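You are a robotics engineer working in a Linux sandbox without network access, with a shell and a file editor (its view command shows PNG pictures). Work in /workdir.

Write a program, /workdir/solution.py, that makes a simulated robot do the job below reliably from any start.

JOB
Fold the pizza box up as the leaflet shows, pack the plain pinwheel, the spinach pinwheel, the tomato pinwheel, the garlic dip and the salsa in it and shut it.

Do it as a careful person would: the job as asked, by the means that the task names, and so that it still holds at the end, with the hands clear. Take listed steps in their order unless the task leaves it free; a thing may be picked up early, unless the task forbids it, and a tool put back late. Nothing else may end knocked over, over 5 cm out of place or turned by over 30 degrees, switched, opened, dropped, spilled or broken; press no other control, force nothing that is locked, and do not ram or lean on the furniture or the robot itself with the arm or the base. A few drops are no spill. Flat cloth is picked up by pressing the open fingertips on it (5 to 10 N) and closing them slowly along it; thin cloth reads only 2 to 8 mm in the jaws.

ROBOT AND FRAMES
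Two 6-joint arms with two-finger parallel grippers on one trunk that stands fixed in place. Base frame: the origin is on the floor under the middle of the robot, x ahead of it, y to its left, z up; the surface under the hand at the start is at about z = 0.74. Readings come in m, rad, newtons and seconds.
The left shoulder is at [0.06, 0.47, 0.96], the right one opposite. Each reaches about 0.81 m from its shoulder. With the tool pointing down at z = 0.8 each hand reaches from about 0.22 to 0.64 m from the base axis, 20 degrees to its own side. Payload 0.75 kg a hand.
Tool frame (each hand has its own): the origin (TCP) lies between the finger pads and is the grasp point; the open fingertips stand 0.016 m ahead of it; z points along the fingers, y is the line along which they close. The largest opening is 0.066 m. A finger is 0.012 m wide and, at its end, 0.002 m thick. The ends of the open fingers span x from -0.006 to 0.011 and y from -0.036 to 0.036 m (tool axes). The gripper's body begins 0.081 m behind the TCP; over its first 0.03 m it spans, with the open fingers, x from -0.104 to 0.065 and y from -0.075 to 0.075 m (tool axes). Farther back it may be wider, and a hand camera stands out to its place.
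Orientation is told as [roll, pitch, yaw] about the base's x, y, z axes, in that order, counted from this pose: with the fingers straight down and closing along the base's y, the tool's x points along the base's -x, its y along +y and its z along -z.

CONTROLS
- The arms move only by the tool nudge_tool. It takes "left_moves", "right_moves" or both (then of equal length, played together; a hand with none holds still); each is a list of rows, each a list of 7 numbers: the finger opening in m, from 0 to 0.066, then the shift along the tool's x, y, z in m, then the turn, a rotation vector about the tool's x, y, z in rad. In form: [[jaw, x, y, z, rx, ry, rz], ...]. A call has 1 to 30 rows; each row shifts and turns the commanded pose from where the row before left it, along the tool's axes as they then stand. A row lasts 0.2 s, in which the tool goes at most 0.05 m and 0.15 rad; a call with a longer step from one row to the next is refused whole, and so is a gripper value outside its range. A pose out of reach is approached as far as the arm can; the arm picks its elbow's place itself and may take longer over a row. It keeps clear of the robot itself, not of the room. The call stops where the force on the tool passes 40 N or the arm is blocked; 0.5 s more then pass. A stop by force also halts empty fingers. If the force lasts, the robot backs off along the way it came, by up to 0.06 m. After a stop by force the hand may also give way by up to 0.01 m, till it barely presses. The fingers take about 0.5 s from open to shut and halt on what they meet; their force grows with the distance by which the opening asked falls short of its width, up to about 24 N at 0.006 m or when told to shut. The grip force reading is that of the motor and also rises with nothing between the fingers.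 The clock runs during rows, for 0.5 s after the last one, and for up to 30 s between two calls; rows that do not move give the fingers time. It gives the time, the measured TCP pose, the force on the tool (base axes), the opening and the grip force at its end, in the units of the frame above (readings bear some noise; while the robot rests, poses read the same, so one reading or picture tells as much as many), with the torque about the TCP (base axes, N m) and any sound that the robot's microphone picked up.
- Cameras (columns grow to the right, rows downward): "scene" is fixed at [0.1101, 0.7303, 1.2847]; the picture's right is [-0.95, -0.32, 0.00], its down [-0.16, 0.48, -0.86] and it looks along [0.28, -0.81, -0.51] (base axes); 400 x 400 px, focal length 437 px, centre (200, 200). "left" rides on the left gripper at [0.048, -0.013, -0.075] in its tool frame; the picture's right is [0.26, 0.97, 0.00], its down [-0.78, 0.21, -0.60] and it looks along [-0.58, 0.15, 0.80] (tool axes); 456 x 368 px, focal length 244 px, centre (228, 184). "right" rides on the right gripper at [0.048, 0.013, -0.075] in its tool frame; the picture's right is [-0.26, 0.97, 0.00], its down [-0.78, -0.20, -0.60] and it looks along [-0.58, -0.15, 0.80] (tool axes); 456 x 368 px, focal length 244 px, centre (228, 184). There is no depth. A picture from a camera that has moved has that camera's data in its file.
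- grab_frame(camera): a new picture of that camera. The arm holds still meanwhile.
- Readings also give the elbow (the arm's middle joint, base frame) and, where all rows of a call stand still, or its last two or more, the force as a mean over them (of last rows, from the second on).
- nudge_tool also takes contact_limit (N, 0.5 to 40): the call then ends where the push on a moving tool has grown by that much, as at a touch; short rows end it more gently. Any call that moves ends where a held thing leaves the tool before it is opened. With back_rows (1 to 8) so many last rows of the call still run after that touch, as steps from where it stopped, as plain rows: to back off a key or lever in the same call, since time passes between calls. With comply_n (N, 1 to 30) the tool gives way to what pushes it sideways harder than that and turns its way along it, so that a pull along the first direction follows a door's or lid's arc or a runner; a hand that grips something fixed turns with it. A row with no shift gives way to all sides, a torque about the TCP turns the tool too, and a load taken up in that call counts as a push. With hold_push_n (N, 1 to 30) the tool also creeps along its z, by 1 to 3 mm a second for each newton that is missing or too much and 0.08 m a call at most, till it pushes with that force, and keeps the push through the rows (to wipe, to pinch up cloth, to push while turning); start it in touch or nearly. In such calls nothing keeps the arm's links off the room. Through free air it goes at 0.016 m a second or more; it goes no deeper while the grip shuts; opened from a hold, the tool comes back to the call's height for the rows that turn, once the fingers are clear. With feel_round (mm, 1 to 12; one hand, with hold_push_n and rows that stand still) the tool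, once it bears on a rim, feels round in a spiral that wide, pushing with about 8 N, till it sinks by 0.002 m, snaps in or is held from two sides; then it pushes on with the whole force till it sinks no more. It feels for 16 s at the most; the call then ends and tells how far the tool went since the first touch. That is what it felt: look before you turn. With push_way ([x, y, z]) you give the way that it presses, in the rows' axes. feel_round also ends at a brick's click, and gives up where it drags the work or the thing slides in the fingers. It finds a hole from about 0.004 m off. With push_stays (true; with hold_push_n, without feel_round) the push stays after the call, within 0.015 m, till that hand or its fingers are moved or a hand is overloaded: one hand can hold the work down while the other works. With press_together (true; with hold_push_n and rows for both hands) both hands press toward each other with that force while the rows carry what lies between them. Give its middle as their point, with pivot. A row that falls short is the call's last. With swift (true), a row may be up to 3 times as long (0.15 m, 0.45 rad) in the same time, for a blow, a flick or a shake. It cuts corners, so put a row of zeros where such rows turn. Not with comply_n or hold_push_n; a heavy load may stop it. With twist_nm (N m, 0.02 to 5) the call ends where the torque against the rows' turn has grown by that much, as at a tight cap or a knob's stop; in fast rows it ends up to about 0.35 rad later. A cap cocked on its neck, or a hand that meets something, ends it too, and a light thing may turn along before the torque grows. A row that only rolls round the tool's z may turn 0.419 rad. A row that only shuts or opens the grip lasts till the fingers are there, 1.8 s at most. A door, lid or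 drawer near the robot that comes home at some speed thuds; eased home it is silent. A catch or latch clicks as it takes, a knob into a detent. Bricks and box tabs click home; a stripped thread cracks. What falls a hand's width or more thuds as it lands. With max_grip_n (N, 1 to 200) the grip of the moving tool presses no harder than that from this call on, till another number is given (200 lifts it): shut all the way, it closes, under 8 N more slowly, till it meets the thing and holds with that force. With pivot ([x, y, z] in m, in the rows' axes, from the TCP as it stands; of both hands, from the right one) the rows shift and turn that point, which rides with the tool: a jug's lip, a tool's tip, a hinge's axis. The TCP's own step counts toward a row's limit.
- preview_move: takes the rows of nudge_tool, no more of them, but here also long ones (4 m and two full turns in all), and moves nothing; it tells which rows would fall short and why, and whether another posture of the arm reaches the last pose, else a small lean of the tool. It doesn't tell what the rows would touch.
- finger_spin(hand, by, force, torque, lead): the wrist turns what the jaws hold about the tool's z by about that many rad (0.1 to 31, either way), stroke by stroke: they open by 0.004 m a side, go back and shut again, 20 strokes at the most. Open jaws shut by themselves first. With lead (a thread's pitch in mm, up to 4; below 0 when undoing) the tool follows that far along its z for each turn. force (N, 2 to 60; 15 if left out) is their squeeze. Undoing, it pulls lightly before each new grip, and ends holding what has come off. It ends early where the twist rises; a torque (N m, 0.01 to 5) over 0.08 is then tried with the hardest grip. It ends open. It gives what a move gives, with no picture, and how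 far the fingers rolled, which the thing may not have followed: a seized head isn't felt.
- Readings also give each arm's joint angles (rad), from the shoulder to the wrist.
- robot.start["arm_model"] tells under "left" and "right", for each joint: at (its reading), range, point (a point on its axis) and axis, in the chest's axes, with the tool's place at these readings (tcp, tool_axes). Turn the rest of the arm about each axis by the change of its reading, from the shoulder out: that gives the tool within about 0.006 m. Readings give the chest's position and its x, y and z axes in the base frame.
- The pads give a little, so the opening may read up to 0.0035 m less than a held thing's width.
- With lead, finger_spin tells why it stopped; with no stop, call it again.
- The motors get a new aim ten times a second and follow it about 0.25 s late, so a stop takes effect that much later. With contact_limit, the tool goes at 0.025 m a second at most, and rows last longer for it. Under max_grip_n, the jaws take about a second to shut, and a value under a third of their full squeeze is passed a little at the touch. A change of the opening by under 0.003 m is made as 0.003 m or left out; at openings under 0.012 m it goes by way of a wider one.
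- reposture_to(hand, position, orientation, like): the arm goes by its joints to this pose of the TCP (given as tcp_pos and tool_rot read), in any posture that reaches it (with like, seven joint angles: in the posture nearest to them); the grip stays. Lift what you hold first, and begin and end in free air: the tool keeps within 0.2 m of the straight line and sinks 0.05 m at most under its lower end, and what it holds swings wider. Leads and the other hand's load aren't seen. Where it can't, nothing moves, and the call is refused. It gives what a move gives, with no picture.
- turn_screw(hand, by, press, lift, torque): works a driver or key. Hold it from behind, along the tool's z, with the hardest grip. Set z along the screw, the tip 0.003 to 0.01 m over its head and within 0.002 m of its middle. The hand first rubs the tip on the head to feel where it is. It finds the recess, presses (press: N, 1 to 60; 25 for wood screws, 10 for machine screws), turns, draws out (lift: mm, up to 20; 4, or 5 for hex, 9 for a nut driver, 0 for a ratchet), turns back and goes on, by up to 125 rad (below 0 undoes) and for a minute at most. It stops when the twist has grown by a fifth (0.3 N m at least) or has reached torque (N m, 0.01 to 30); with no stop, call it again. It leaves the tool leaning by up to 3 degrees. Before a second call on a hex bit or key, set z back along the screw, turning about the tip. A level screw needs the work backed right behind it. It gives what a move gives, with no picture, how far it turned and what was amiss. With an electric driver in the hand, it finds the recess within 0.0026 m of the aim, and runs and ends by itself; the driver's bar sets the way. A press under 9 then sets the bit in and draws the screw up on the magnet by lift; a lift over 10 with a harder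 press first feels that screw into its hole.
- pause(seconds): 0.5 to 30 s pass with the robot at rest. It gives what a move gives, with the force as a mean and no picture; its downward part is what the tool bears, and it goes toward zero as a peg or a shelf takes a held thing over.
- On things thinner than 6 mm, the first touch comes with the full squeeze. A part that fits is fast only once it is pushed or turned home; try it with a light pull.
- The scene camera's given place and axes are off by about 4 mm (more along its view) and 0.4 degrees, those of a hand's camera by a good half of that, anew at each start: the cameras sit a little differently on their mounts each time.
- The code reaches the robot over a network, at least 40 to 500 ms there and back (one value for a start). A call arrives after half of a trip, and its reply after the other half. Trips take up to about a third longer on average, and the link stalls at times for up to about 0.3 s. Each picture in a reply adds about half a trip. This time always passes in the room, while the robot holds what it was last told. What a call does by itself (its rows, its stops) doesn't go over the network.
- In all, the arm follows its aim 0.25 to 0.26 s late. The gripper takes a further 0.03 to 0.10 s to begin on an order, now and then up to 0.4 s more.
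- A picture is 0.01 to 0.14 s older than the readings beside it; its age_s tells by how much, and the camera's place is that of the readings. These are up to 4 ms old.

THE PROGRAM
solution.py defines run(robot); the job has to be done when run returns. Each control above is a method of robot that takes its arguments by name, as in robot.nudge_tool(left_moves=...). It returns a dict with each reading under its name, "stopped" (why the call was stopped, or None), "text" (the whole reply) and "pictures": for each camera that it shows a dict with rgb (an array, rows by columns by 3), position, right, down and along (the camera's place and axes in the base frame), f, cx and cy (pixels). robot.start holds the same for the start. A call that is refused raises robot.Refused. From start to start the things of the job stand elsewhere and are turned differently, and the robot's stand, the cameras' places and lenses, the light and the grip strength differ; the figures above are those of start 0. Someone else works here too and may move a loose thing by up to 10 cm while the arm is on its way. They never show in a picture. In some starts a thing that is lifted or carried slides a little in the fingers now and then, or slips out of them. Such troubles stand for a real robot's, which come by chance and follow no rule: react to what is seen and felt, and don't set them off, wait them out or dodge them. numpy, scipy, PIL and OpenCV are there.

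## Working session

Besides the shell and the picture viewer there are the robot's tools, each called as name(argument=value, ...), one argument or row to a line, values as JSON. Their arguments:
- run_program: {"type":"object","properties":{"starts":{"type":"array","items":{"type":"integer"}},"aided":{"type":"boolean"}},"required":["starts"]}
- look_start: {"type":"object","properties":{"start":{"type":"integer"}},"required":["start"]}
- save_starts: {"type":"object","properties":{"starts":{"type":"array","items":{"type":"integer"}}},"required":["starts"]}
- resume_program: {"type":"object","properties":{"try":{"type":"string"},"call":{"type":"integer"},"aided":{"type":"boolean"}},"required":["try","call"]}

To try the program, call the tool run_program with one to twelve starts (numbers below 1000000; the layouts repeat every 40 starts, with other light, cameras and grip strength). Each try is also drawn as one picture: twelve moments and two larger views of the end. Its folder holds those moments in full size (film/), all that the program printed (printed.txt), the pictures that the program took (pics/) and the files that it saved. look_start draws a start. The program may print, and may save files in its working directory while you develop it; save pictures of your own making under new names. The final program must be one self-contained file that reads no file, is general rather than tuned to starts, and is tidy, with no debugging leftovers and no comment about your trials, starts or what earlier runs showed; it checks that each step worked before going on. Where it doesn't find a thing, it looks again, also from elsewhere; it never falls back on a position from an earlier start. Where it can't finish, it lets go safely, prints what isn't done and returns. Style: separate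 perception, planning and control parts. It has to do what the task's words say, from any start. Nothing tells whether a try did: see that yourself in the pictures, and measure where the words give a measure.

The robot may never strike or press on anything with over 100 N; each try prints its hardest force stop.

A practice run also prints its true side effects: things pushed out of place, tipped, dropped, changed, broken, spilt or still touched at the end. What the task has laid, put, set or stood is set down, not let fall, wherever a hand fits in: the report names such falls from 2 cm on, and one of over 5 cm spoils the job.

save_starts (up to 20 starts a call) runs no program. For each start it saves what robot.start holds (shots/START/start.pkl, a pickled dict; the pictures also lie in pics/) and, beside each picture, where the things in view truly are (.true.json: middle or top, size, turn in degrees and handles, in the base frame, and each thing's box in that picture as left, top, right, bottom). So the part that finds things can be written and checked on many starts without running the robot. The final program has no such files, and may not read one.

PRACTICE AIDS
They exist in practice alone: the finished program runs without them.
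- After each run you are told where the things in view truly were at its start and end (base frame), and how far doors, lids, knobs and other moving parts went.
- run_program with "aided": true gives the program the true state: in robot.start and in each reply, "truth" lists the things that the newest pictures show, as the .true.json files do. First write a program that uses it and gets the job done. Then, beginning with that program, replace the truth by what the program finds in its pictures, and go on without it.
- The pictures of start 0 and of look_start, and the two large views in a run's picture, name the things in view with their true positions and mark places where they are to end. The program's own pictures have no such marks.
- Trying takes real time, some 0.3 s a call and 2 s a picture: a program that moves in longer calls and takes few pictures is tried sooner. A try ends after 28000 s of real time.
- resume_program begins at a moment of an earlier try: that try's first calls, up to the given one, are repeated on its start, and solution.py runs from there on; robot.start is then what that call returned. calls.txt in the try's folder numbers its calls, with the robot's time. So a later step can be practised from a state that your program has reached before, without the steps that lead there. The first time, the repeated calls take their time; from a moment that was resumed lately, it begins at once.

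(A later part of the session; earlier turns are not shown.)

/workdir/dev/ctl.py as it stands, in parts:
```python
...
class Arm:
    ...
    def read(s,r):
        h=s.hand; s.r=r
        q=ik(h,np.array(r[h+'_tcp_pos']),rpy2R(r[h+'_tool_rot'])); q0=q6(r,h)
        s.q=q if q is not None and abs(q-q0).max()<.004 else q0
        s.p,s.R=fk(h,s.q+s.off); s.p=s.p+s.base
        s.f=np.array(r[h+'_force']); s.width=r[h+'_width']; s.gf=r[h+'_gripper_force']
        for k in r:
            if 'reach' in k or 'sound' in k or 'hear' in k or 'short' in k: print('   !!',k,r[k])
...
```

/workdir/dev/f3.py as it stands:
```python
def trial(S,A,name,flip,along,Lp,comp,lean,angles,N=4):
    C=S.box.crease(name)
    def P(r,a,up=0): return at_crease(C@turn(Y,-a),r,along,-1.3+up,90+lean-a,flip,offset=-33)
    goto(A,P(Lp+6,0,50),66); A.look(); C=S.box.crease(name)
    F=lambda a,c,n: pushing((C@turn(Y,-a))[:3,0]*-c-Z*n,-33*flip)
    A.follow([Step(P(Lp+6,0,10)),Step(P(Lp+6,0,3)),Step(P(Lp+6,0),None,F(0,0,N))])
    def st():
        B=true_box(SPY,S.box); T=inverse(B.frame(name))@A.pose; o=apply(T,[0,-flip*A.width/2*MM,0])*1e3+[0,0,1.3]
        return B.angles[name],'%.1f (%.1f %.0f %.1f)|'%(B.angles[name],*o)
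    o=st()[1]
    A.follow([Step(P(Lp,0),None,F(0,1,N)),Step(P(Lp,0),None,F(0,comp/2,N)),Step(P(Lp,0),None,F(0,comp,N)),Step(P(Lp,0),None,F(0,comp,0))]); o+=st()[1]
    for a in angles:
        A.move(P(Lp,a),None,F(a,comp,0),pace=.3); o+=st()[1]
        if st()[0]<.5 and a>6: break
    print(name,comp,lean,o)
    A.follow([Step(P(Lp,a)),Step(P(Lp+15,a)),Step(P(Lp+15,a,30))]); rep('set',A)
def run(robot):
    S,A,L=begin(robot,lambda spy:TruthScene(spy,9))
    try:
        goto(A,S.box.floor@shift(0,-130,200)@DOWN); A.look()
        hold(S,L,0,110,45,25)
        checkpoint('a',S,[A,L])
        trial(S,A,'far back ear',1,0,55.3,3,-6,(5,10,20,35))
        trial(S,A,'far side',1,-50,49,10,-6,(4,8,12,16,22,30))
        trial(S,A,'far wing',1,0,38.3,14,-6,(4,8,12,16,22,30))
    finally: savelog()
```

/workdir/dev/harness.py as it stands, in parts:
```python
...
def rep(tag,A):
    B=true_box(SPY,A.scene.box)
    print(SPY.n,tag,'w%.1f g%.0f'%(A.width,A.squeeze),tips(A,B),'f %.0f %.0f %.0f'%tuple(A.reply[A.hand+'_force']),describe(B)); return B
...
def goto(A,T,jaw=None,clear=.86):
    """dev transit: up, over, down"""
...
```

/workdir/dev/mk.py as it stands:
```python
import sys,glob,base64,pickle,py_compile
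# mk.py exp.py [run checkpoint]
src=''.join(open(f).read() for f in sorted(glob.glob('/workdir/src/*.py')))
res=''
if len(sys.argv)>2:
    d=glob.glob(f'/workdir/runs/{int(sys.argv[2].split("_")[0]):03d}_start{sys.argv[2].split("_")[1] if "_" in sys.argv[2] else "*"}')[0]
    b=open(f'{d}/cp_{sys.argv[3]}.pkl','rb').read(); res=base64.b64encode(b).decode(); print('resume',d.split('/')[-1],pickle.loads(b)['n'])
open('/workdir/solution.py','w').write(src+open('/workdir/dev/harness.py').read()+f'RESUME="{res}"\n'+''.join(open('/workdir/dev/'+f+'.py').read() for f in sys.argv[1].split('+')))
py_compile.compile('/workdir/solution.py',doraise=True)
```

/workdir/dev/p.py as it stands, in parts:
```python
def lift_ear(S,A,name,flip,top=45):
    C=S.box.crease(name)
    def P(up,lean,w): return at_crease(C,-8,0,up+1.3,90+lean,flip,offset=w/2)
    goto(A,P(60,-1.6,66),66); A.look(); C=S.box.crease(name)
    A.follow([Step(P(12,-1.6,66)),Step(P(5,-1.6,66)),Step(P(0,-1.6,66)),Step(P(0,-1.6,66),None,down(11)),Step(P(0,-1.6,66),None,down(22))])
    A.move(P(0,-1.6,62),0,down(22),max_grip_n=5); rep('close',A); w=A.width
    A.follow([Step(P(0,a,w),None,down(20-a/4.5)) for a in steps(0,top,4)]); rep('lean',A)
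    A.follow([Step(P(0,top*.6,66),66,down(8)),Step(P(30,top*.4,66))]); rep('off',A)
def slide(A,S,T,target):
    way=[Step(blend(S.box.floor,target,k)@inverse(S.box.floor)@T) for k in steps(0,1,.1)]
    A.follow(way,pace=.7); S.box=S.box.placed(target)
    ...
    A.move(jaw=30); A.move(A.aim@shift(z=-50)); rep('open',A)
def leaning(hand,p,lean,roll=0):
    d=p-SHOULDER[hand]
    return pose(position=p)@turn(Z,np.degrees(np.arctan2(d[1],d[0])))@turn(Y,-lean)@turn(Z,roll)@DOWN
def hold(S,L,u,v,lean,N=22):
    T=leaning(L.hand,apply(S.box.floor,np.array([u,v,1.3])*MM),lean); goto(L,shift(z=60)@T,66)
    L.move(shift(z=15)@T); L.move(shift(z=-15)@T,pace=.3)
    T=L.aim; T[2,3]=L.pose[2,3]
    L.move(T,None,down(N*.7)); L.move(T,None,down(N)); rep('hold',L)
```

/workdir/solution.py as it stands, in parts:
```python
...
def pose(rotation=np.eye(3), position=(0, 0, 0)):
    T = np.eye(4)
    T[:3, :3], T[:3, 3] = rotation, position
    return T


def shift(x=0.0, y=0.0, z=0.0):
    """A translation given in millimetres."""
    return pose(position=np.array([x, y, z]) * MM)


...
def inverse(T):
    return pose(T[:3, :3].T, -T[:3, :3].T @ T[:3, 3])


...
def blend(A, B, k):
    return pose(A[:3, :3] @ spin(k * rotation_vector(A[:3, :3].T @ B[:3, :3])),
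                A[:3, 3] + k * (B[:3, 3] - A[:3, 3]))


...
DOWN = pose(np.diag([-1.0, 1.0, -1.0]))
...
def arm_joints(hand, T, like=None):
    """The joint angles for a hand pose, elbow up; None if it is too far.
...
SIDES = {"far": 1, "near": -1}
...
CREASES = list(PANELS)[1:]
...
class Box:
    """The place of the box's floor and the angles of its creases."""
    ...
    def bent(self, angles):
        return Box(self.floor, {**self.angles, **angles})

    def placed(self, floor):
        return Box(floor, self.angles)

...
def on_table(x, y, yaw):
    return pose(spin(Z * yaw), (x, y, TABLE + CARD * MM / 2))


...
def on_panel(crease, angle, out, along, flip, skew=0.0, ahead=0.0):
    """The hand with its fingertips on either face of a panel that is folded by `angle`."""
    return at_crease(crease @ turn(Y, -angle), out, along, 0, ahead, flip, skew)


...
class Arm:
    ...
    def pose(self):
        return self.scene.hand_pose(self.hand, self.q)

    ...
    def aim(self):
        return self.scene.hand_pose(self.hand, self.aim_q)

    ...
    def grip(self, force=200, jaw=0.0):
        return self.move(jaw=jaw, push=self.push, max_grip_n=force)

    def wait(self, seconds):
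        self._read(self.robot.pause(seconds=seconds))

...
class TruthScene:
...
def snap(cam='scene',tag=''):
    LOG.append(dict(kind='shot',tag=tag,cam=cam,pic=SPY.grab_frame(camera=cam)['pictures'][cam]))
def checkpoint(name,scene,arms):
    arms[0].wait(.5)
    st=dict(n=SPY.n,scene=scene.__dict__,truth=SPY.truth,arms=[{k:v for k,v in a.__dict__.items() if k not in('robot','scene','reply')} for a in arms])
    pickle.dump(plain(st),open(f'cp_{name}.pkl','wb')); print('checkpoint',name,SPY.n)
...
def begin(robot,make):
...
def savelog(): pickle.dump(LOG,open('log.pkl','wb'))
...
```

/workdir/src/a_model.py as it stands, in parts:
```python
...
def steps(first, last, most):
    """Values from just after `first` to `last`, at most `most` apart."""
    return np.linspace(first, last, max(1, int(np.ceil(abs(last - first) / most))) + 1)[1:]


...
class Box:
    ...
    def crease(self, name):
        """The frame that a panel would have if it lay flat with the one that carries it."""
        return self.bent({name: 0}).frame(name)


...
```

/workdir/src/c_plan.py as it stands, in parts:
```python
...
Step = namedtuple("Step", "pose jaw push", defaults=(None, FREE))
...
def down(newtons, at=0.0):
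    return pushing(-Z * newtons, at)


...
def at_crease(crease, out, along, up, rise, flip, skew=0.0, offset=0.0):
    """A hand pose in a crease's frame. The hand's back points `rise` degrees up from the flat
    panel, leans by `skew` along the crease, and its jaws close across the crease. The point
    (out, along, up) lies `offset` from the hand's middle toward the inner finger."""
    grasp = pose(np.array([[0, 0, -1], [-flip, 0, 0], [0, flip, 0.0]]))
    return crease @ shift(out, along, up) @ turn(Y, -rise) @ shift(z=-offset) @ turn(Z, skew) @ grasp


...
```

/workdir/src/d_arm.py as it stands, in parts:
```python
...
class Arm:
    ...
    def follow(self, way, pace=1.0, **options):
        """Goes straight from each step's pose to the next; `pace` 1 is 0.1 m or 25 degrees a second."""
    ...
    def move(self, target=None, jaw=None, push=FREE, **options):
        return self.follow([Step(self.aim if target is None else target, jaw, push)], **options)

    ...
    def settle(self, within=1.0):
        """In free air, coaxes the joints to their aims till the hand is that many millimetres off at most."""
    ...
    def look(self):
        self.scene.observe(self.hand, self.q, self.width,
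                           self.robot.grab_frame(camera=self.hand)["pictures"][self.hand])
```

```bash
cd /workdir; python3 - <<'E'
s=open('dev/f3.py').read()
s=s.replace("""    A.follow([Step(P(Lp+6,0,10)),Step(P(Lp+6,0,3)),Step(P(Lp+6,0),None,F(0,0,N))])""","""    A.move(P(Lp+6,0,10)); A.settle(1.5); A.follow([Step(P(Lp+6,0,3)),Step(P(Lp+6,0),None,F(0,0,N))])""")
s=s.replace("""Step(P(Lp,0),None,F(0,comp,N)),Step(P(Lp,0),None,F(0,comp,0))]); o+=st()[1]""","""Step(P(Lp,0),None,F(0,comp,N))]); o+=st()[1]""").replace("N=4","N=8")
s=s.replace("""        trial(S,A,'far back ear',1,0,55.3,3,-6,(5,10,20,35))
""","").replace("hold(S,L,0,110,45,25)","hold(S,L,0,40,50,28)").replace("trial(S,A,'far wing',1,0,38.3,14,-6,(4,8,12,16,22,30))","trial(S,A,'far side',1,-30,49,15,-15,(4,8,12,16,22,30))").replace("-50,49,10","-30,49,11")
open('dev/f3.py','w').write(s)
E
python3 dev/mk.py p+f3
```

```text
(no output)
```

run_program(
  starts=[9],
  aided=true,
)

```text
start 9: the program ran to its end; ended at 42 s after 32 calls; force stops 0; side effects: pizza box is still touched; picture: runs/034_start9/film.png
truly, at the start (base frame, m): pizza box middle [0.393, -0.234, 0.741], turned 164.0 degrees; plain pinwheel middle [0.582, 0.172, 0.754], turned -85.0 degrees; pizza box inside top [0.393, -0.235, 0.743], turned 164.0 degrees; spinach pinwheel middle [0.497, 0.165, 0.754], turned -15.0 degrees; tomato pinwheel middle [0.413, 0.157, 0.754], turned 55.0 degrees; garlic dip middle [0.549, 0.087, 0.754], turned 95.0 degrees; salsa middle [0.46, 0.079, 0.754], turned 95.0 degrees; black serving tray middle [0.501, 0.124, 0.746], turned 95.0 degrees; pizza box right front ear middle [0.311, -0.079, 0.741], turned to -0.0 degrees (shut 90.0, open 0.0); pizza box inner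 wall middle [0.442, -0.059, 0.741], turned to 0.0 degrees (shut 90.0, open 0.0); pizza box right side middle [0.277, -0.201, 0.741], turned to 0.0 degrees (shut 90.0, open 0.0); pizza box wall top middle [0.435, -0.085, 0.741], turned to -0.0 degrees (shut 90.0, open 0.0); pizza box front wall middle [0.427, -0.112, 0.741], turned to -0.0 degrees (shut 90.0, open 0.0); small orange t-shirt middle [0.472, 0.368, 0.772], its own corners (two of the hem, then the upper outer ends) [[0.551, 0.373, 0.741], [0.479, 0.365, 0.741], [0.423, 0.467, 0.741], [0.527, 0.291, 0.741]], the middle of its top edge [0.388, 0.391, 0.745], 20% lying open; pizza box right back ear middle [0.243, -0.323, 0.741], turned to 0.0 degrees (shut 90.0, open 0.0); pizza box back wall middle [0.36, -0.355, 0.741], turned to -0.0 degrees (shut 90.0, open 0.0)
truly, at the end (base frame, m): pizza box middle [0.297, -0.18, 0.741], turned 170.0 degrees; plain pinwheel middle [0.582, 0.172, 0.754], turned -85.0 degrees; spinach pinwheel middle [0.497, 0.165, 0.754], turned -15.0 degrees; tomato pinwheel middle [0.413, 0.157, 0.754], turned 55.0 degrees; garlic dip middle [0.549, 0.087, 0.754], turned 95.0 degrees; salsa middle [0.46, 0.079, 0.754], turned 95.0 degrees; pizza box left side middle [0.416, -0.201, 0.741], turned to 0.0 degrees (shut 90.0, open 0.0); pizza box left front ear middle [0.438, -0.076, 0.742], turned to 0.0 degrees (shut 90.0, open 0.0); pizza box left back ear middle [0.393, -0.325, 0.742], turned to 0.0 degrees (shut 90.0, open 0.0); pizza box front wall middle [0.319, -0.056, 0.742], turned to 0.0 degrees (shut 90.0, open 0.0); pizza box wall top middle [0.324, -0.028, 0.742], turned to -0.0 degrees (shut 90.0, open 0.0); pizza box inner wall middle [0.329, -0.001, 0.742], turned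 to 0.0 degrees (shut 90.0, open 0.0); pizza box back wall middle [0.274, -0.304, 0.741], turned to 0.0 degrees (shut 90.0, open 0.0); pizza box left lid wing middle [0.362, -0.446, 0.742], turned to 0.0 degrees (shut 90.0, open 0.0); pizza box right side middle [0.177, -0.159, 0.742], turned to 0.0 degrees (shut 90.0, open 0.0); pizza box right front ear middle [0.2, -0.033, 0.742], turned to 0.0 degrees (shut 90.0, open 0.0)
truly, parts that move: pizza box right front ear turns from 90 (shut) to 0 (open) degrees: -0 at the start, -0 to -0 on the way, 0 at the end; pizza box inner wall turns from 90 (shut) to 0 (open) degrees: 0 at the start, 0 to 0 on the way, 0 at the end; pizza box right side turns from 90 (shut) to 0 (open) degrees: 0 at the start, 0 to 0 on the way, 0 at the end; pizza box wall top turns from 90 (shut) to 0 (open) degrees: -0 at the start, -0 to -0 on the way, -0 at the end; pizza box front wall turns from 90 (shut) to 0 (open) degrees: -0 at the start, -0 to -0 on the way, 0 at the end; pizza box right back ear turns from 90 (shut) to 0 (open) degrees: 0 at the start, 0 to 0 on the way, 0 at the end; pizza box back wall turns from 90 (shut) to 0 (open) degrees: -0 at the start, -0 to -0 on the way, 0 at the end; pizza box left back ear turns from 90 (shut) to 0 (open) degrees: 0 at the start, 0 to 0 on the way, 0 at the end
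   !! 7 left hand out of reach, approached as fa row 2 (row 2: joint 2 at its end (1 is at the shoulder); short by 0.004 m and 0.
   !! 8 left hand out of reach, approached as fa row 1 (row 1: joint 2 at its end (1 is at the shoulder); short by 0.009 m and 0.
   !! 9 left hand out of reach, approached as fa row 1 (row 1: joint 2 at its end (1 is at the shoulder); short by 0.02 m and 0.0
9 hold w66.0 g0 (-32 22 4.5) (16 67 4.2) f 8 -11 6 [393 -234 -15.7d] 
checkpoint a 10
far side 11 -6 0.0 (53.9 -29 0.6)|-0.0 (48.1 -24 0.6)|-0.0 (48.1 -22 1.0)|0.0 (47.7 -22 0.8)|
22 set w66.0 g0 (192 -54 34.1) (126 -51 42.0) f 2 -0 -4 [356 -211 -12.7d] 
far side 15 -15 0.0 (55.1 -32 0.5)|-0.0 (47.6 -14 1.0)|0.0 (47.1 -14 2.2)|-0.0 (43.5 -12 4.6)|
32 set w66.0 g0 (217 -58 39.8) (153 -56 56.9) f 7 3 -5 [297 -180 -10.0d]
```

```bash
cd /workdir; python3 - <<'E'
s=open('dev/p.py').read()
a=s.index("def lift_ear"); b=s.index("def slide")
s=s[:a]+'''def lift_ear(S,A,name,flip,top=42):
    def P(up,lean,w): return at_crease(C,-7,0,up+1.3,90+lean,flip,offset=w/2)
    D=lambda n: down(n,flip*10); l0=-1.8
    for k in range(4):
        C=S.box.crease(name); goto(A,P(50,l0,66),66); A.look(); C=S.box.crease(name)
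        if S.box.angles[name]>14: return
        A.move(P(8,l0,66)); A.settle(1.2)
        A.follow([Step(P(4,l0,66)),Step(P(0,l0,66)),Step(P(0,l0,66),None,D(11)),Step(P(0,l0,66),None,D(22))])
        A.move(P(0,l0,62),0,D(22),max_grip_n=5); w=A.width
        A.follow([Step(P(0,a,w),None,D(22-a/3.5)) for a in [*steps(l0,12,2),*steps(12,top,3.5)]]); rep('lean',A)
        A.follow([Step(P(1,top*.6,66),66),Step(P(30,top*.4,66))])
'''+s[b:]
open('dev/p.py','w').write(s)
E
python3 dev/mk.py p+f1
```

```text
(no output)
```

run_program(
  starts=[9],
  aided=true,
)

```text
start 9: the program ran to its end; ended at 88 s after 48 calls; force stops 0; side effects: none; picture: runs/035_start9/film.png
truly, at the start (base frame, m): pizza box middle [0.393, -0.234, 0.741], turned 164.0 degrees; plain pinwheel middle [0.582, 0.172, 0.754], turned -85.0 degrees; pizza box inside top [0.393, -0.235, 0.743], turned 164.0 degrees; spinach pinwheel middle [0.497, 0.165, 0.754], turned -15.0 degrees; tomato pinwheel middle [0.413, 0.157, 0.754], turned 55.0 degrees; garlic dip middle [0.549, 0.087, 0.754], turned 95.0 degrees; salsa middle [0.46, 0.079, 0.754], turned 95.0 degrees; black serving tray middle [0.501, 0.124, 0.746], turned 95.0 degrees; pizza box right front ear middle [0.311, -0.079, 0.741], turned to -0.0 degrees (shut 90.0, open 0.0); pizza box inner wall middle [0.442, -0.059, 0.741], turned to 0.0 degrees (shut 90.0, open 0.0); pizza box right side middle [0.277, -0.201, 0.741], turned to 0.0 degrees (shut 90.0, open 0.0); pizza box wall top middle [0.435, -0.085, 0.741], turned to -0.0 degrees (shut 90.0, open 0.0); pizza box front wall middle [0.427, -0.112, 0.741], turned to -0.0 degrees (shut 90.0, open 0.0); small orange t-shirt middle [0.472, 0.368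, 0.772], its own corners (two of the hem, then the upper outer ends) [[0.551, 0.373, 0.741], [0.479, 0.365, 0.741], [0.423, 0.467, 0.741], [0.527, 0.291, 0.741]], the middle of its top edge [0.388, 0.391, 0.745], 20% lying open; pizza box right back ear middle [0.243, -0.323, 0.741], turned to 0.0 degrees (shut 90.0, open 0.0); pizza box back wall middle [0.36, -0.355, 0.741], turned to -0.0 degrees (shut 90.0, open 0.0)
truly, at the end (base frame, m): pizza box middle [0.354, -0.177, 0.742], turned 177.0 degrees; plain pinwheel middle [0.582, 0.173, 0.754], turned -85.0 degrees; pizza box inside top [0.354, -0.178, 0.743], turned 177.0 degrees; spinach pinwheel middle [0.497, 0.166, 0.754], turned -15.0 degrees; tomato pinwheel middle [0.413, 0.158, 0.754], turned 55.0 degrees; garlic dip middle [0.549, 0.088, 0.754], turned 95.0 degrees; salsa middle [0.46, 0.08, 0.754], turned 95.0 degrees; pizza box left side middle [0.452, -0.181, 0.766], turned to 86.1 degrees (shut 90.0, open 0.0); pizza box left back ear middle [0.447, -0.307, 0.766], turned to -2.7 degrees (shut 90.0, open 0.0); pizza box back wall middle [0.348, -0.303, 0.742], turned to 0.0 degrees (shut 90.0, open 0.0); pizza box left front ear middle [0.462, -0.055, 0.766], turned to -8.1 degrees (shut 90.0, open 0.0); pizza box front wall middle [0.36, -0.05, 0.742], turned to 0.1 degrees (shut 90.0, open 0.0); pizza box left lid wing middle [0.453, -0.432, 0.742], turned to 0.2 degrees (shut 90.0, open 0.0); pizza box lid middle [0.342, -0.424, 0.742], turned to -0.0 degrees (shut 90.0, open 0.0); pizza box right side middle [0.233, -0.171, 0.742], turned to 0.0 degrees (shut 90.0, open 0.0); pizza box wall top middle [0.361, -0.023, 0.742], turned to 0.4 degrees (shut 90.0, open 0.0)
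truly, parts that move: pizza box right front ear turns from 90 (shut) to 0 (open) degrees: -0 at the start, -0 to -0 on the way, -0 at the end; pizza box inner wall turns from 90 (shut) to 0 (open) degrees: 0 at the start, 0 to 0 on the way, 0 at the end; pizza box right side turns from 90 (shut) to 0 (open) degrees: 0 at the start, 0 to 0 on the way, 0 at the end; pizza box wall top turns from 90 (shut) to 0 (open) degrees: -0 at the start, -0 to 0.4 on the way, 0.4 at the end; pizza box front wall turns from 90 (shut) to 0 (open) degrees: -0 at the start, -0 to 1.5 on the way, 0.1 at the end; pizza box right back ear turns from 90 (shut) to 0 (open) degrees: 0 at the start, 0 to 1.3 on the way, 1 at the end; pizza box back wall turns from 90 (shut) to 0 (open) degrees: -0 at the start, -7.9 to 0.1 on the way, 0 at the end; pizza box left front ear turns from 90 (shut) to 0 (open) degrees: -0 at the start, -20.9 to 0.2 on the way, -8.1 at the end
11 lean w60.7 g3 (122 -138 41.7) (122 -91 3.7) f -5 -6 17 [399 -230 -17.6d] FBE=48
checkpoint a 15
18 under w31.8 g0 (126 -141 5.2) (126 -117 25.5) f -9 0 3 [398 -227 -17.1d] FBE=21
20 pinch w1.8 g33 (126 -128 30.9) f 9 -0 1 [399 -224 -17.2d] FBE=47 NBE=1
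21 slid w1.8 g33 (126 -128 31.0) f -10 -1 5 [363 -187 -0.7d] FBE=46 NBE=1
22 rot w1.8 g33 (115 -128 38.0) f 10 -2 -3 [362 -185 -0.7d] FS=17 FBE=46 NBE=1
23 rot w2.0 g33 (102 -129 41.9) f 6 -2 -2 [363 -184 -0.9d] FS=35 FBE=46 NBE=1
24 rot w2.0 g33 (88 -129 41.8) f 5 -1 -2 [365 -183 -1.1d] FS=54 FBE=45 NBE=1
26 open w25.0 g0 (106 -168 63.3) (91 -151 73.1) f 6 1 -6 [346 -176 -3.1d] FS=23 FBE=24 NBE=1
checkpoint b 28
33 touch w53.5 g0 (140 -51 3.7) (86 -51 2.1) f 8 3 11 [346 -176 -3.0d] FS=23 FBE=24
34 lean w46.7 g5 (137 -52 13.1) (91 -50 2.6) f 8 2 10 [343 -175 -3.9d] FS=36 FBE=24
35 fold w26.7 g33 (135 -52 12.0) (108 -52 10.9) f 0 -4 25 [337 -175 -3.9d] FS=34 FBE=24
37 pinch w2.2 g33 (97 -51 33.1) f 2 1 -2 [350 -176 -3.6d] FS=86 FBE=24
38 over w2.2 g34 (88 -51 32.3) f 6 3 3 [352 -177 -3.8d] BW=-3 L=2 FS=101 FBE=23 NBE=1
39 over w3.2 g33 (83 -51 31.4) f 2 -0 8 [352 -176 -3.8d z3 r-1 p0] FW=2 BW=-8 L=6 FS=111 FBE=23 NBE=1
40 over w1.8 g33 (71 -51 23.2) f 2 1 9 [356 -175 -4.1d] FS=134 NBE=1
41 over w3.0 g33 (69 -51 21.5) f 5 2 8 [356 -175 -4.1d] FS=140 FFE=-5 FBE=-4 NBE=1
43 back w1.8 g34 (94 -50 33.4) f -7 -4 7 [354 -177 -2.7d] FS=90 FFE=-8 FBE=-3
45 open w29.7 g0 (102 -53 78.4) (72 -53 78.4) f -1 0 -5 [354 -177 -2.7d] FS=86 FFE=-8 FBE=-3
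checkpoint c 48
```

```bash
cd /workdir
python3 - <<'E'
s=open('dev/p.py').read()
a=s.index("def lift_ear"); b=s.index("def leaning")
s=s[:a]+'''def lift_edge(S,A,name,flip,along,L,want,grip,top=42):
    def P(up,lean,w): return at_crease(C,inner,along,up+1.3,90+lean,flip,offset=w/2)
    D=lambda n: down(n,flip*10); l0=-1.8; inner=max(-12,L-62.3)
    for k in range(4):
        C=S.box.crease(name); goto(A,P(50,l0,66),66); A.look(); C=S.box.crease(name); a0=S.box.angles[name]
        if a0>want: return
        A.move(P(8+L*np.sin(np.radians(a0)),l0,66)); A.settle(1.2 if a0<5 else 3)
        A.follow([Step(P(4,l0,66)),Step(P(0,l0,66)),Step(P(0,l0,66),None,D(11)),Step(P(0,l0,66),None,D(22))])
        w=L*np.cos(np.radians(a0))-inner
        if a0>5: l1=1; A.move(P(0,1,w+3),w+3,D(22))
        else: l1=l0
        A.move(P(0,l1,w),0,D(22),max_grip_n=grip); w=min(w,A.width)
        A.follow([Step(P(0,a,w),None,D(22-a/3.5)) for a in [*steps(l1,12,2),*steps(12,top,3.5)]]); rep('lean',A)
        A.follow([Step(P(1,top*.6,66),66),Step(P(30,top*.4,66))])
def slide(A,S,T,target):
    way=[Step(blend(S.box.floor,target,k)@inverse(S.box.floor)@T) for k in steps(0,1,.1)]
    A.follow(way,pace=.7); S.box=S.box.placed(target)
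def start_side(S,A,side,flip,std,top=55,b=20):
    name=side+' back ear'; s=SIDES[side]; sk=b*s
    def P(side_angle,a,out=38,B=None): return on_panel((B or S.box).bent({side+' side':side_angle}).crease(name),a,out,4*s,flip,sk)
    C=S.box.crease(name); w=30
    def U(out,up): return at_crease(C,out,4*s,up,50,flip,sk,offset=-w/2)
    goto(A,U(95,50),w); A.look(); C=S.box.crease(name)
    A.follow([Step(U(66,8)),Step(U(42,4))]); rep('under',A)
    A.move(P(0,47),12); A.grip(); rep('pinch',A)
    if std is not None: slide(A,S,P(0,47),std); rep('slid',A)
    A.follow([Step(P(b,47)) for b in steps(0,top,4)]); rep('rot',A)
    A.follow([Step(P(b,47)) for b in steps(top,.57*(top-11),5)])
    A.move(jaw=25); A.move(A.aim@shift(z=-40)); rep('open',A)
def fold_side(S,A,name,flip,along,L=49,top=147,hold=10,lift=10):
    C=S.box.crease(name); r=L-22
    def P(up,lean,w,inner=-10): return at_crease(C,inner,along,up+1.3,90+lean,flip,offset=w/2)
    goto(A,P(70,0,66),66); A.look(); C=S.box.crease(name)
    A.follow([Step(P(12,0,66)),Step(P(0,0,66)),Step(P(0,0,66),None,down(10,flip*20)),Step(P(0,0,66),None,down(20,flip*20))])
    A.follow([Step(P(0,0,x),x,down(20,flip*x/3)) for x in steps(66,16,5)],max_grip_n=200); rep('fold',A)
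    A.follow([Step(P(1,0,16)),Step(on_panel(C,90,r,along,flip),8)]); A.grip(); rep('pinch',A)
    Q=lambda a: shift(z=lift*min(1,(a-90)/20))@on_panel(C,a,r,along,flip)
    for a0,a1 in ((90,115),(115,130),(130,top)):
        A.follow([Step(Q(a)) for a in steps(a0,a1,4)]); rep('over',A)
    A.wait(hold)
    A.follow([Step(Q(a)) for a in steps(top,90,5)])
    A.move(jaw=30); A.move(A.aim@shift(z=-50)); rep('open',A)
def fold_ear(S,A,name,flip,top=140,hold=3):
    s=SIDES[name.split()[0]]; up=s*(1 if 'back' in name else -1)   # crease y that points up
    def P(a,h=10,out=38): return on_panel(C,a,out,up*h,flip,90*up)
    C=S.box.crease(name); a0=S.box.angles[name]
    goto(A,P(a0,70),40); A.look(); C=S.box.crease(name); a0=S.box.angles[name]
    A.move(P(a0,35)); A.move(P(a0)); A.grip(); rep('pinch',A)
    A.follow([Step(P(a)) for a in steps(a0,top,6)],pace=1.5); A.wait(hold); rep('over',A)
    A.follow([Step(P(a)) for a in steps(top,80,6)],pace=1.5)
    A.move(jaw=25); A.move(P(80,70)); rep('open',A)
'''+s[b:]
open('dev/p.py','w').write(s)
E
cat > dev/f5.py <<'E'
def run(robot):
    S,A,L=begin(robot,lambda spy:TruthScene(spy,9))
    try:
        goto(L,pose(position=(.3,.45,1.0))@DOWN)
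        goto(A,S.box.floor@shift(0,-100,200)@DOWN); A.look()
        lift_edge(S,A,'far back ear',1,0,55.3,14,5)
        start_side(S,A,'far',1,on_table(.39,-.21,0),45,5)
        lift_edge(S,A,'far side',1,-50,49,29,8)
        fold_side(S,A,'far side',1,-50,top=150)
        checkpoint('a',S,[A,L])
        lift_edge(S,A,'near back ear',1,0,55.3,14,5)
        start_side(S,A,'near',1,on_table(.39,-.21,0),42,5)
        lift_edge(S,A,'near side',-1,30,49,29,8)
        fold_side(S,A,'near side',-1,30,top=150)
        checkpoint('b',S,[A,L])
        fold_ear(S,A,'far front ear',1)
        fold_ear(S,A,'near front ear',1); A.look(); snap()
        checkpoint('c',S,[A,L])
    finally: savelog()
E
python3 dev/mk.py p+f5; python3 - <<'E'
exec(open('/workdir/solution.py').read())
B=Box(on_table(.39,-.21,0),{n:90*('side' in n) for n in CREASES})
for n in ('far back ear','near back ear','far front ear','near front ear'):
  s=SIDES[n.split()[0]]; up=s*(1 if 'back' in n else -1)
  for flip in (1,-1):
    C=B.crease(n); print(n,flip,'y',C[:3,1].round(),[int(np.degrees(arm_joints('right',on_panel(C,a,38,up*10,flip,90*up)))[5]) for a in (0,70,140)], on_panel(C,0,38,up*10,flip,90*up)[:3,2].round())
E
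```

```text
far back ear 1 y [0. 0. 1.] [-73, 0, 75] [-0.  0. -1.]
far back ear -1 y [0. 0. 1.] [106, -179, -104] [-0.  0. -1.]
near back ear 1 y [ 0.  0. -1.] [117, 48, -13] [ 0.  0. -1.]
near back ear -1 y [ 0.  0. -1.] [-62, -131, 166] [ 0.  0. -1.]
far front ear 1 y [-0.  0. -1.] [-47, -116, 169] [-0.  0. -1.]
far front ear -1 y [-0.  0. -1.] [132, 63, -10] [-0.  0. -1.]
near front ear 1 y [-0. -0.  1.] [149, -145, -78] [ 0. -0. -1.]
near front ear -1 y [-0. -0.  1.] [-30, 34, 101] [ 0. -0. -1.]
```

```bash
cd /workdir; sed -i "s/front ear',1)/front ear',-1)/" dev/f5.py; python3 dev/mk.py p+f5
```

```text
(no output)
```

run_program(
  starts=[9],
  aided=true,
)

```text
start 9: the program crashed; ended at 242 s after 122 calls; force stops 0; side effects: none; picture: runs/036_start9/film.png
truly, at the start (base frame, m): pizza box middle [0.393, -0.234, 0.741], turned 164.0 degrees; plain pinwheel middle [0.582, 0.172, 0.754], turned -85.0 degrees; pizza box inside top [0.393, -0.235, 0.743], turned 164.0 degrees; spinach pinwheel middle [0.497, 0.165, 0.754], turned -15.0 degrees; tomato pinwheel middle [0.413, 0.157, 0.754], turned 55.0 degrees; garlic dip middle [0.549, 0.087, 0.754], turned 95.0 degrees; salsa middle [0.46, 0.079, 0.754], turned 95.0 degrees; black serving tray middle [0.501, 0.124, 0.746], turned 95.0 degrees; pizza box right front ear middle [0.311, -0.079, 0.741], turned to -0.0 degrees (shut 90.0, open 0.0); pizza box inner wall middle [0.442, -0.059, 0.741], turned to 0.0 degrees (shut 90.0, open 0.0); pizza box right side middle [0.277, -0.201, 0.741], turned to 0.0 degrees (shut 90.0, open 0.0); pizza box wall top middle [0.435, -0.085, 0.741], turned to -0.0 degrees (shut 90.0, open 0.0); pizza box front wall middle [0.427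, -0.112, 0.741], turned to -0.0 degrees (shut 90.0, open 0.0); small orange t-shirt middle [0.472, 0.368, 0.772], its own corners (two of the hem, then the upper outer ends) [[0.551, 0.373, 0.741], [0.479, 0.365, 0.741], [0.423, 0.467, 0.741], [0.527, 0.291, 0.741]], the middle of its top edge [0.388, 0.391, 0.745], 20% lying open; pizza box right back ear middle [0.243, -0.323, 0.741], turned to 0.0 degrees (shut 90.0, open 0.0); pizza box back wall middle [0.36, -0.355, 0.741], turned to -0.0 degrees (shut 90.0, open 0.0)
truly, at the end (base frame, m): pizza box middle [0.423, -0.196, 0.742], turned 180.0 degrees; plain pinwheel middle [0.582, 0.172, 0.754], turned -85.0 degrees; pizza box inside top [0.423, -0.198, 0.743], turned 180.0 degrees; spinach pinwheel middle [0.497, 0.165, 0.754], turned -15.0 degrees; tomato pinwheel middle [0.413, 0.157, 0.754], turned 55.0 degrees; garlic dip middle [0.549, 0.087, 0.754], turned 95.0 degrees; salsa middle [0.46, 0.079, 0.754], turned 95.0 degrees; pizza box right side middle [0.322, -0.195, 0.766], turned to 79.1 degrees (shut 90.0, open 0.0); pizza box right back ear middle [0.324, -0.321, 0.766], turned to 6.4 degrees (shut 90.0, open 0.0); pizza box back wall middle [0.422, -0.322, 0.742], turned to -0.1 degrees (shut 90.0, open 0.0); pizza box right front ear middle [0.322, -0.068, 0.766], turned to -0.2 degrees (shut 90.0, open 0.0); pizza box front wall middle [0.423, -0.07, 0.742], turned to 0.2 degrees (shut 90.0, open 0.0); pizza box left side middle [0.524, -0.196, 0.766], turned to 79.3 degrees (shut 90.0, open 0.0); pizza box left back ear middle [0.521, -0.322, 0.766], turned to 6.0 degrees (shut 90.0, open 0.0); pizza box wall top middle [0.423, -0.042, 0.742], turned to -0.6 degrees (shut 90.0, open 0.0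); pizza box right lid wing middle [0.311, -0.446, 0.742], turned to 1.3 degrees (shut 90.0, open 0.0)
truly, parts that move: pizza box right front ear turns from 90 (shut) to 0 (open) degrees: -0 at the start, -0.2 to 1 on the way, -0.2 at the end; pizza box inner wall turns from 90 (shut) to 0 (open) degrees: 0 at the start, 0 to 0.2 on the way, 0.2 at the end; pizza box right side turns from 90 (shut) to 0 (open) degrees: 0 at the start, -0.8 to 133.6 on the way, 79.1 at the end; pizza box wall top turns from 90 (shut) to 0 (open) degrees: -0 at the start, -0.9 to 0.1 on the way, -0.6 at the end; pizza box front wall turns from 90 (shut) to 0 (open) degrees: -0 at the start, -0 to 0.7 on the way, 0.2 at the end; pizza box right back ear turns from 90 (shut) to 0 (open) degrees: 0 at the start, -2 to 49 on the way, 6.4 at the end; pizza box back wall turns from 90 (shut) to 0 (open) degrees: -0 at the start, -10.2 to 2.2 on the way, -0.1 at the end; pizza box left front ear turns from 90 (shut) to 0 (open) degrees: -0 at the start, -2.2 to 0.2 on the way, -1.4 at the end
9 87.7) f 0 0 -4 [388 -201 -2.3d] FS=80 FFE=-1 FBE=6 NS=1
checkpoint a 56
64 lean w31.8 g0 (-125 -123 26.5) (-125 -98 6.0) f -3 -5 3 [391 -202 -3.7d] FS=80 FBE=6 NBE=6 NWi=1
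73 lean w57.3 g3 (-124 -139 38.3) (-123 -95 0.7) f -3 -11 13 [393 -203 -4.8d] FS=80 FBE=6 NBE=49 NWi=1
79 under w30.2 g1 (-121 -145 8.1) (-122 -122 27.8) f -4 -2 4 [396 -192 -5.8d] FS=80 FBE=6 NBE=22 NWi=1
81 pinch w1.8 g32 (-122 -132 29.3) f 4 2 -1 [395 -189 -5.8d z3 r-1 p0] BW=-1 FS=80 FBE=6 NBE=45 NWi=1
82 slid w1.8 g33 (-123 -132 29.2) f -5 1 2 [393 -200 -0.9d z3 r-1 p0] BW=-1 FS=80 FBE=6 NBE=45 NWi=1
83 rot w2.0 g33 (-97 -132 38.9) f -5 -0 4 [391 -200 -0.0d z4 r-0 p3] FS=80 FBE=6 NS=37 NBE=46 NWi=1
86 open w24.8 g0 (-109 -167 61.1) (-104 -149 77.5) f -2 2 -6 [391 -200 -0.5d] FS=80 FBE=6 NS=15 NBE=23 NWi=1
95 lean w44.0 g4 (-99 -31 2.1) (-133 -31 30.4) f -8 -3 3 [405 -201 0.2d] FS=80 FBE=6 NS=57 NFE=1 NBE=23 NWi=1
105 lean w41.8 g8 (-99 -30 2.6) (-130 -31 29.7) f -9 -3 11 [419 -201 -0.2d] FS=80 FBE=6 NS=64 NFE=1 NBE=23 NWi=1
112 fold w16.0 g0 (-98 -31 0.9) (-114 -31 1.1) f -10 -5 17 [427 -199 -0.5d] FS=79 FBE=6 NS=70 NBE=23 NWi=1
   STOP 113 stopped in row 3 (right hand): the held thing left the tool; the commanded pose is now the measured one
114 pinch w2.2 g22 (-99 -31 1.8) f 0 -1 -4 [428 -197 -0.7d z18 r-0 p9] BW=2 FS=79 FBE=6 NS=76 NBE=23 NWi=1
115 over w2.5 g23 (-99 -31 4.1) f -8 -5 4 [436 -197 -0.3d z20 r-0 p10] BW=-1 FS=79 FBE=6 NS=97 NBE=22 NWi=1
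116 over w3.0 g24 (-98 -31 4.4) f -10 -4 7 [443 -197 -0.3d z21 r-1 p9] BW=-8 FS=79 FBE=6 NS=112 NBE=23 NWi=1
117 over w3.7 g9 (-96 -31 5.2) f -11 -4 5 [446 -196 -0.0d z14 r0 p8] BW=2 FS=79 FBE=6 NS=133 NBE=-2 NWi=1
121 open w29.5 g0 (-82 -31 84.2) (-111 -31 83.7) f -0 -1 -4 [423 -196 -0.2d] FS=79 FBE=6 NS=79 NBE=6 NWi=1
checkpoint b 122
Traceback (most recent call last):
  File "solution.py", line 578, in run
    fold_ear(S,A,'far front ear',-1)
    ~~~~~~~~^^^^^^^^^^^^^^^^^^^^^^^^
  File "solution.py", line 550, in fold_ear
    goto(A,P(a0,70),40); A.look(); C=S.box.crease(name); a0=S.box.angles[name]
    ~~~~^^^^^^^^^^^^^^^
  File "solution.py", line 493, in goto
    q=A.scene.joints_for(A.hand,T); assert q is not None,'unreachable'
                                           ^^^^^^^^^^^^^
AssertionError: unreachable
```

```bash
cd /workdir; head -22 runs/036_start9/printed.txt
```

```text
11 lean w60.0 g5 (122 -138 41.4) (122 -92 3.6) f -5 -8 18 [399 -230 -17.6d] FBE=47
17 under w30.0 g0 (126 -140 6.0) (126 -117 25.2) f -8 -0 4 [398 -228 -17.1d] FBE=20
19 pinch w2.0 g33 (125 -129 30.7) f 4 -0 1 [399 -225 -17.0d] FBE=46 NBE=1
20 slid w1.8 g33 (125 -129 31.6) f -10 -1 6 [394 -206 -0.5d] FBE=46 NBE=1
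21 rot w2.0 g33 (95 -129 43.2) f 4 0 3 [394 -204 -0.7d] FS=43 FBE=46 NBE=1
24 open w24.8 g0 (112 -165 58.5) (106 -146 74.4) f 8 -0 -5 [393 -204 -1.3d] FS=18 FBE=24 NBE=1
31 lean w44.5 g7 (129 -51 33.0) (95 -49 4.0) f 1 -1 16 [386 -203 -2.6d] FS=56 FBE=24
39 lean w41.8 g6 (126 -50 31.0) (94 -49 3.9) f 3 0 13 [380 -203 -2.6d] FS=64 FBE=24
   STOP 46 stopped in row 10 (right hand): the held thing left the tool; the commanded pose is now the measured one
46 fold w15.0 g3 (109 -50 2.8) (94 -50 2.5) f 5 1 0 [378 -203 -2.5d] FS=70 FBE=24
   STOP 47 stopped in row 3 (right hand): the held thing left the tool; the commanded pose is now the measured one
48 pinch w3.7 g5 (95 -50 3.8) f 0 0 -4 [387 -200 -2.3d z24 r0 p-9] FS=74 FBE=24
49 over w3.7 g5 (94 -50 4.7) f 6 4 -3 [377 -198 -2.7d z25 r0 p-10] BW=-1 L=1 FS=97 FBE=23 NS=2
50 over w2.5 g33 (92 -50 5.3) f 2 3 4 [372 -199 -2.6d z23 r-1 p-8] BW=-10 L=9 FS=115 FBE=24 NS=1
51 over w2.5 g33 (92 -50 4.4) f 1 2 10 [367 -197 -2.7d z18 r0 p-9] BW=2 FS=135 FFE=-1 FBE=-2 NS=8
55 open w29.7 g0 (106 -49 88.3) (77 -49 87.7) f 0 0 -4 [388 -201 -2.3d] FS=80 FFE=-1 FBE=6 NS=1
checkpoint a 56
64 lean w31.8 g0 (-125 -123 26.5) (-125 -98 6.0) f -3 -5 3 [391 -202 -3.7d] FS=80 FBE=6 NBE=6 NWi=1
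73 lean w57.3 g3 (-124 -139 38.3) (-123 -95 0.7) f -3 -11 13 [393 -203 -4.8d] FS=80 FBE=6 NBE=49 NWi=1
79 under w30.2 g1 (-121 -145 8.1) (-122 -122 27.8) f -4 -2 4 [396 -192 -5.8d] FS=80 FBE=6 NBE=22 NWi=1
81 pinch w1.8 g32 (-122 -132 29.3) f 4 2 -1 [395 -189 -5.8d z3 r-1 p0] BW=-1 FS=80 FBE=6 NBE=45 NWi=1
82 slid w1.8 g33 (-123 -132 29.2) f -5 1 2 [393 -200 -0.9d z3 r-1 p0] BW=-1 FS=80 FBE=6 NBE=45 NWi=1
```

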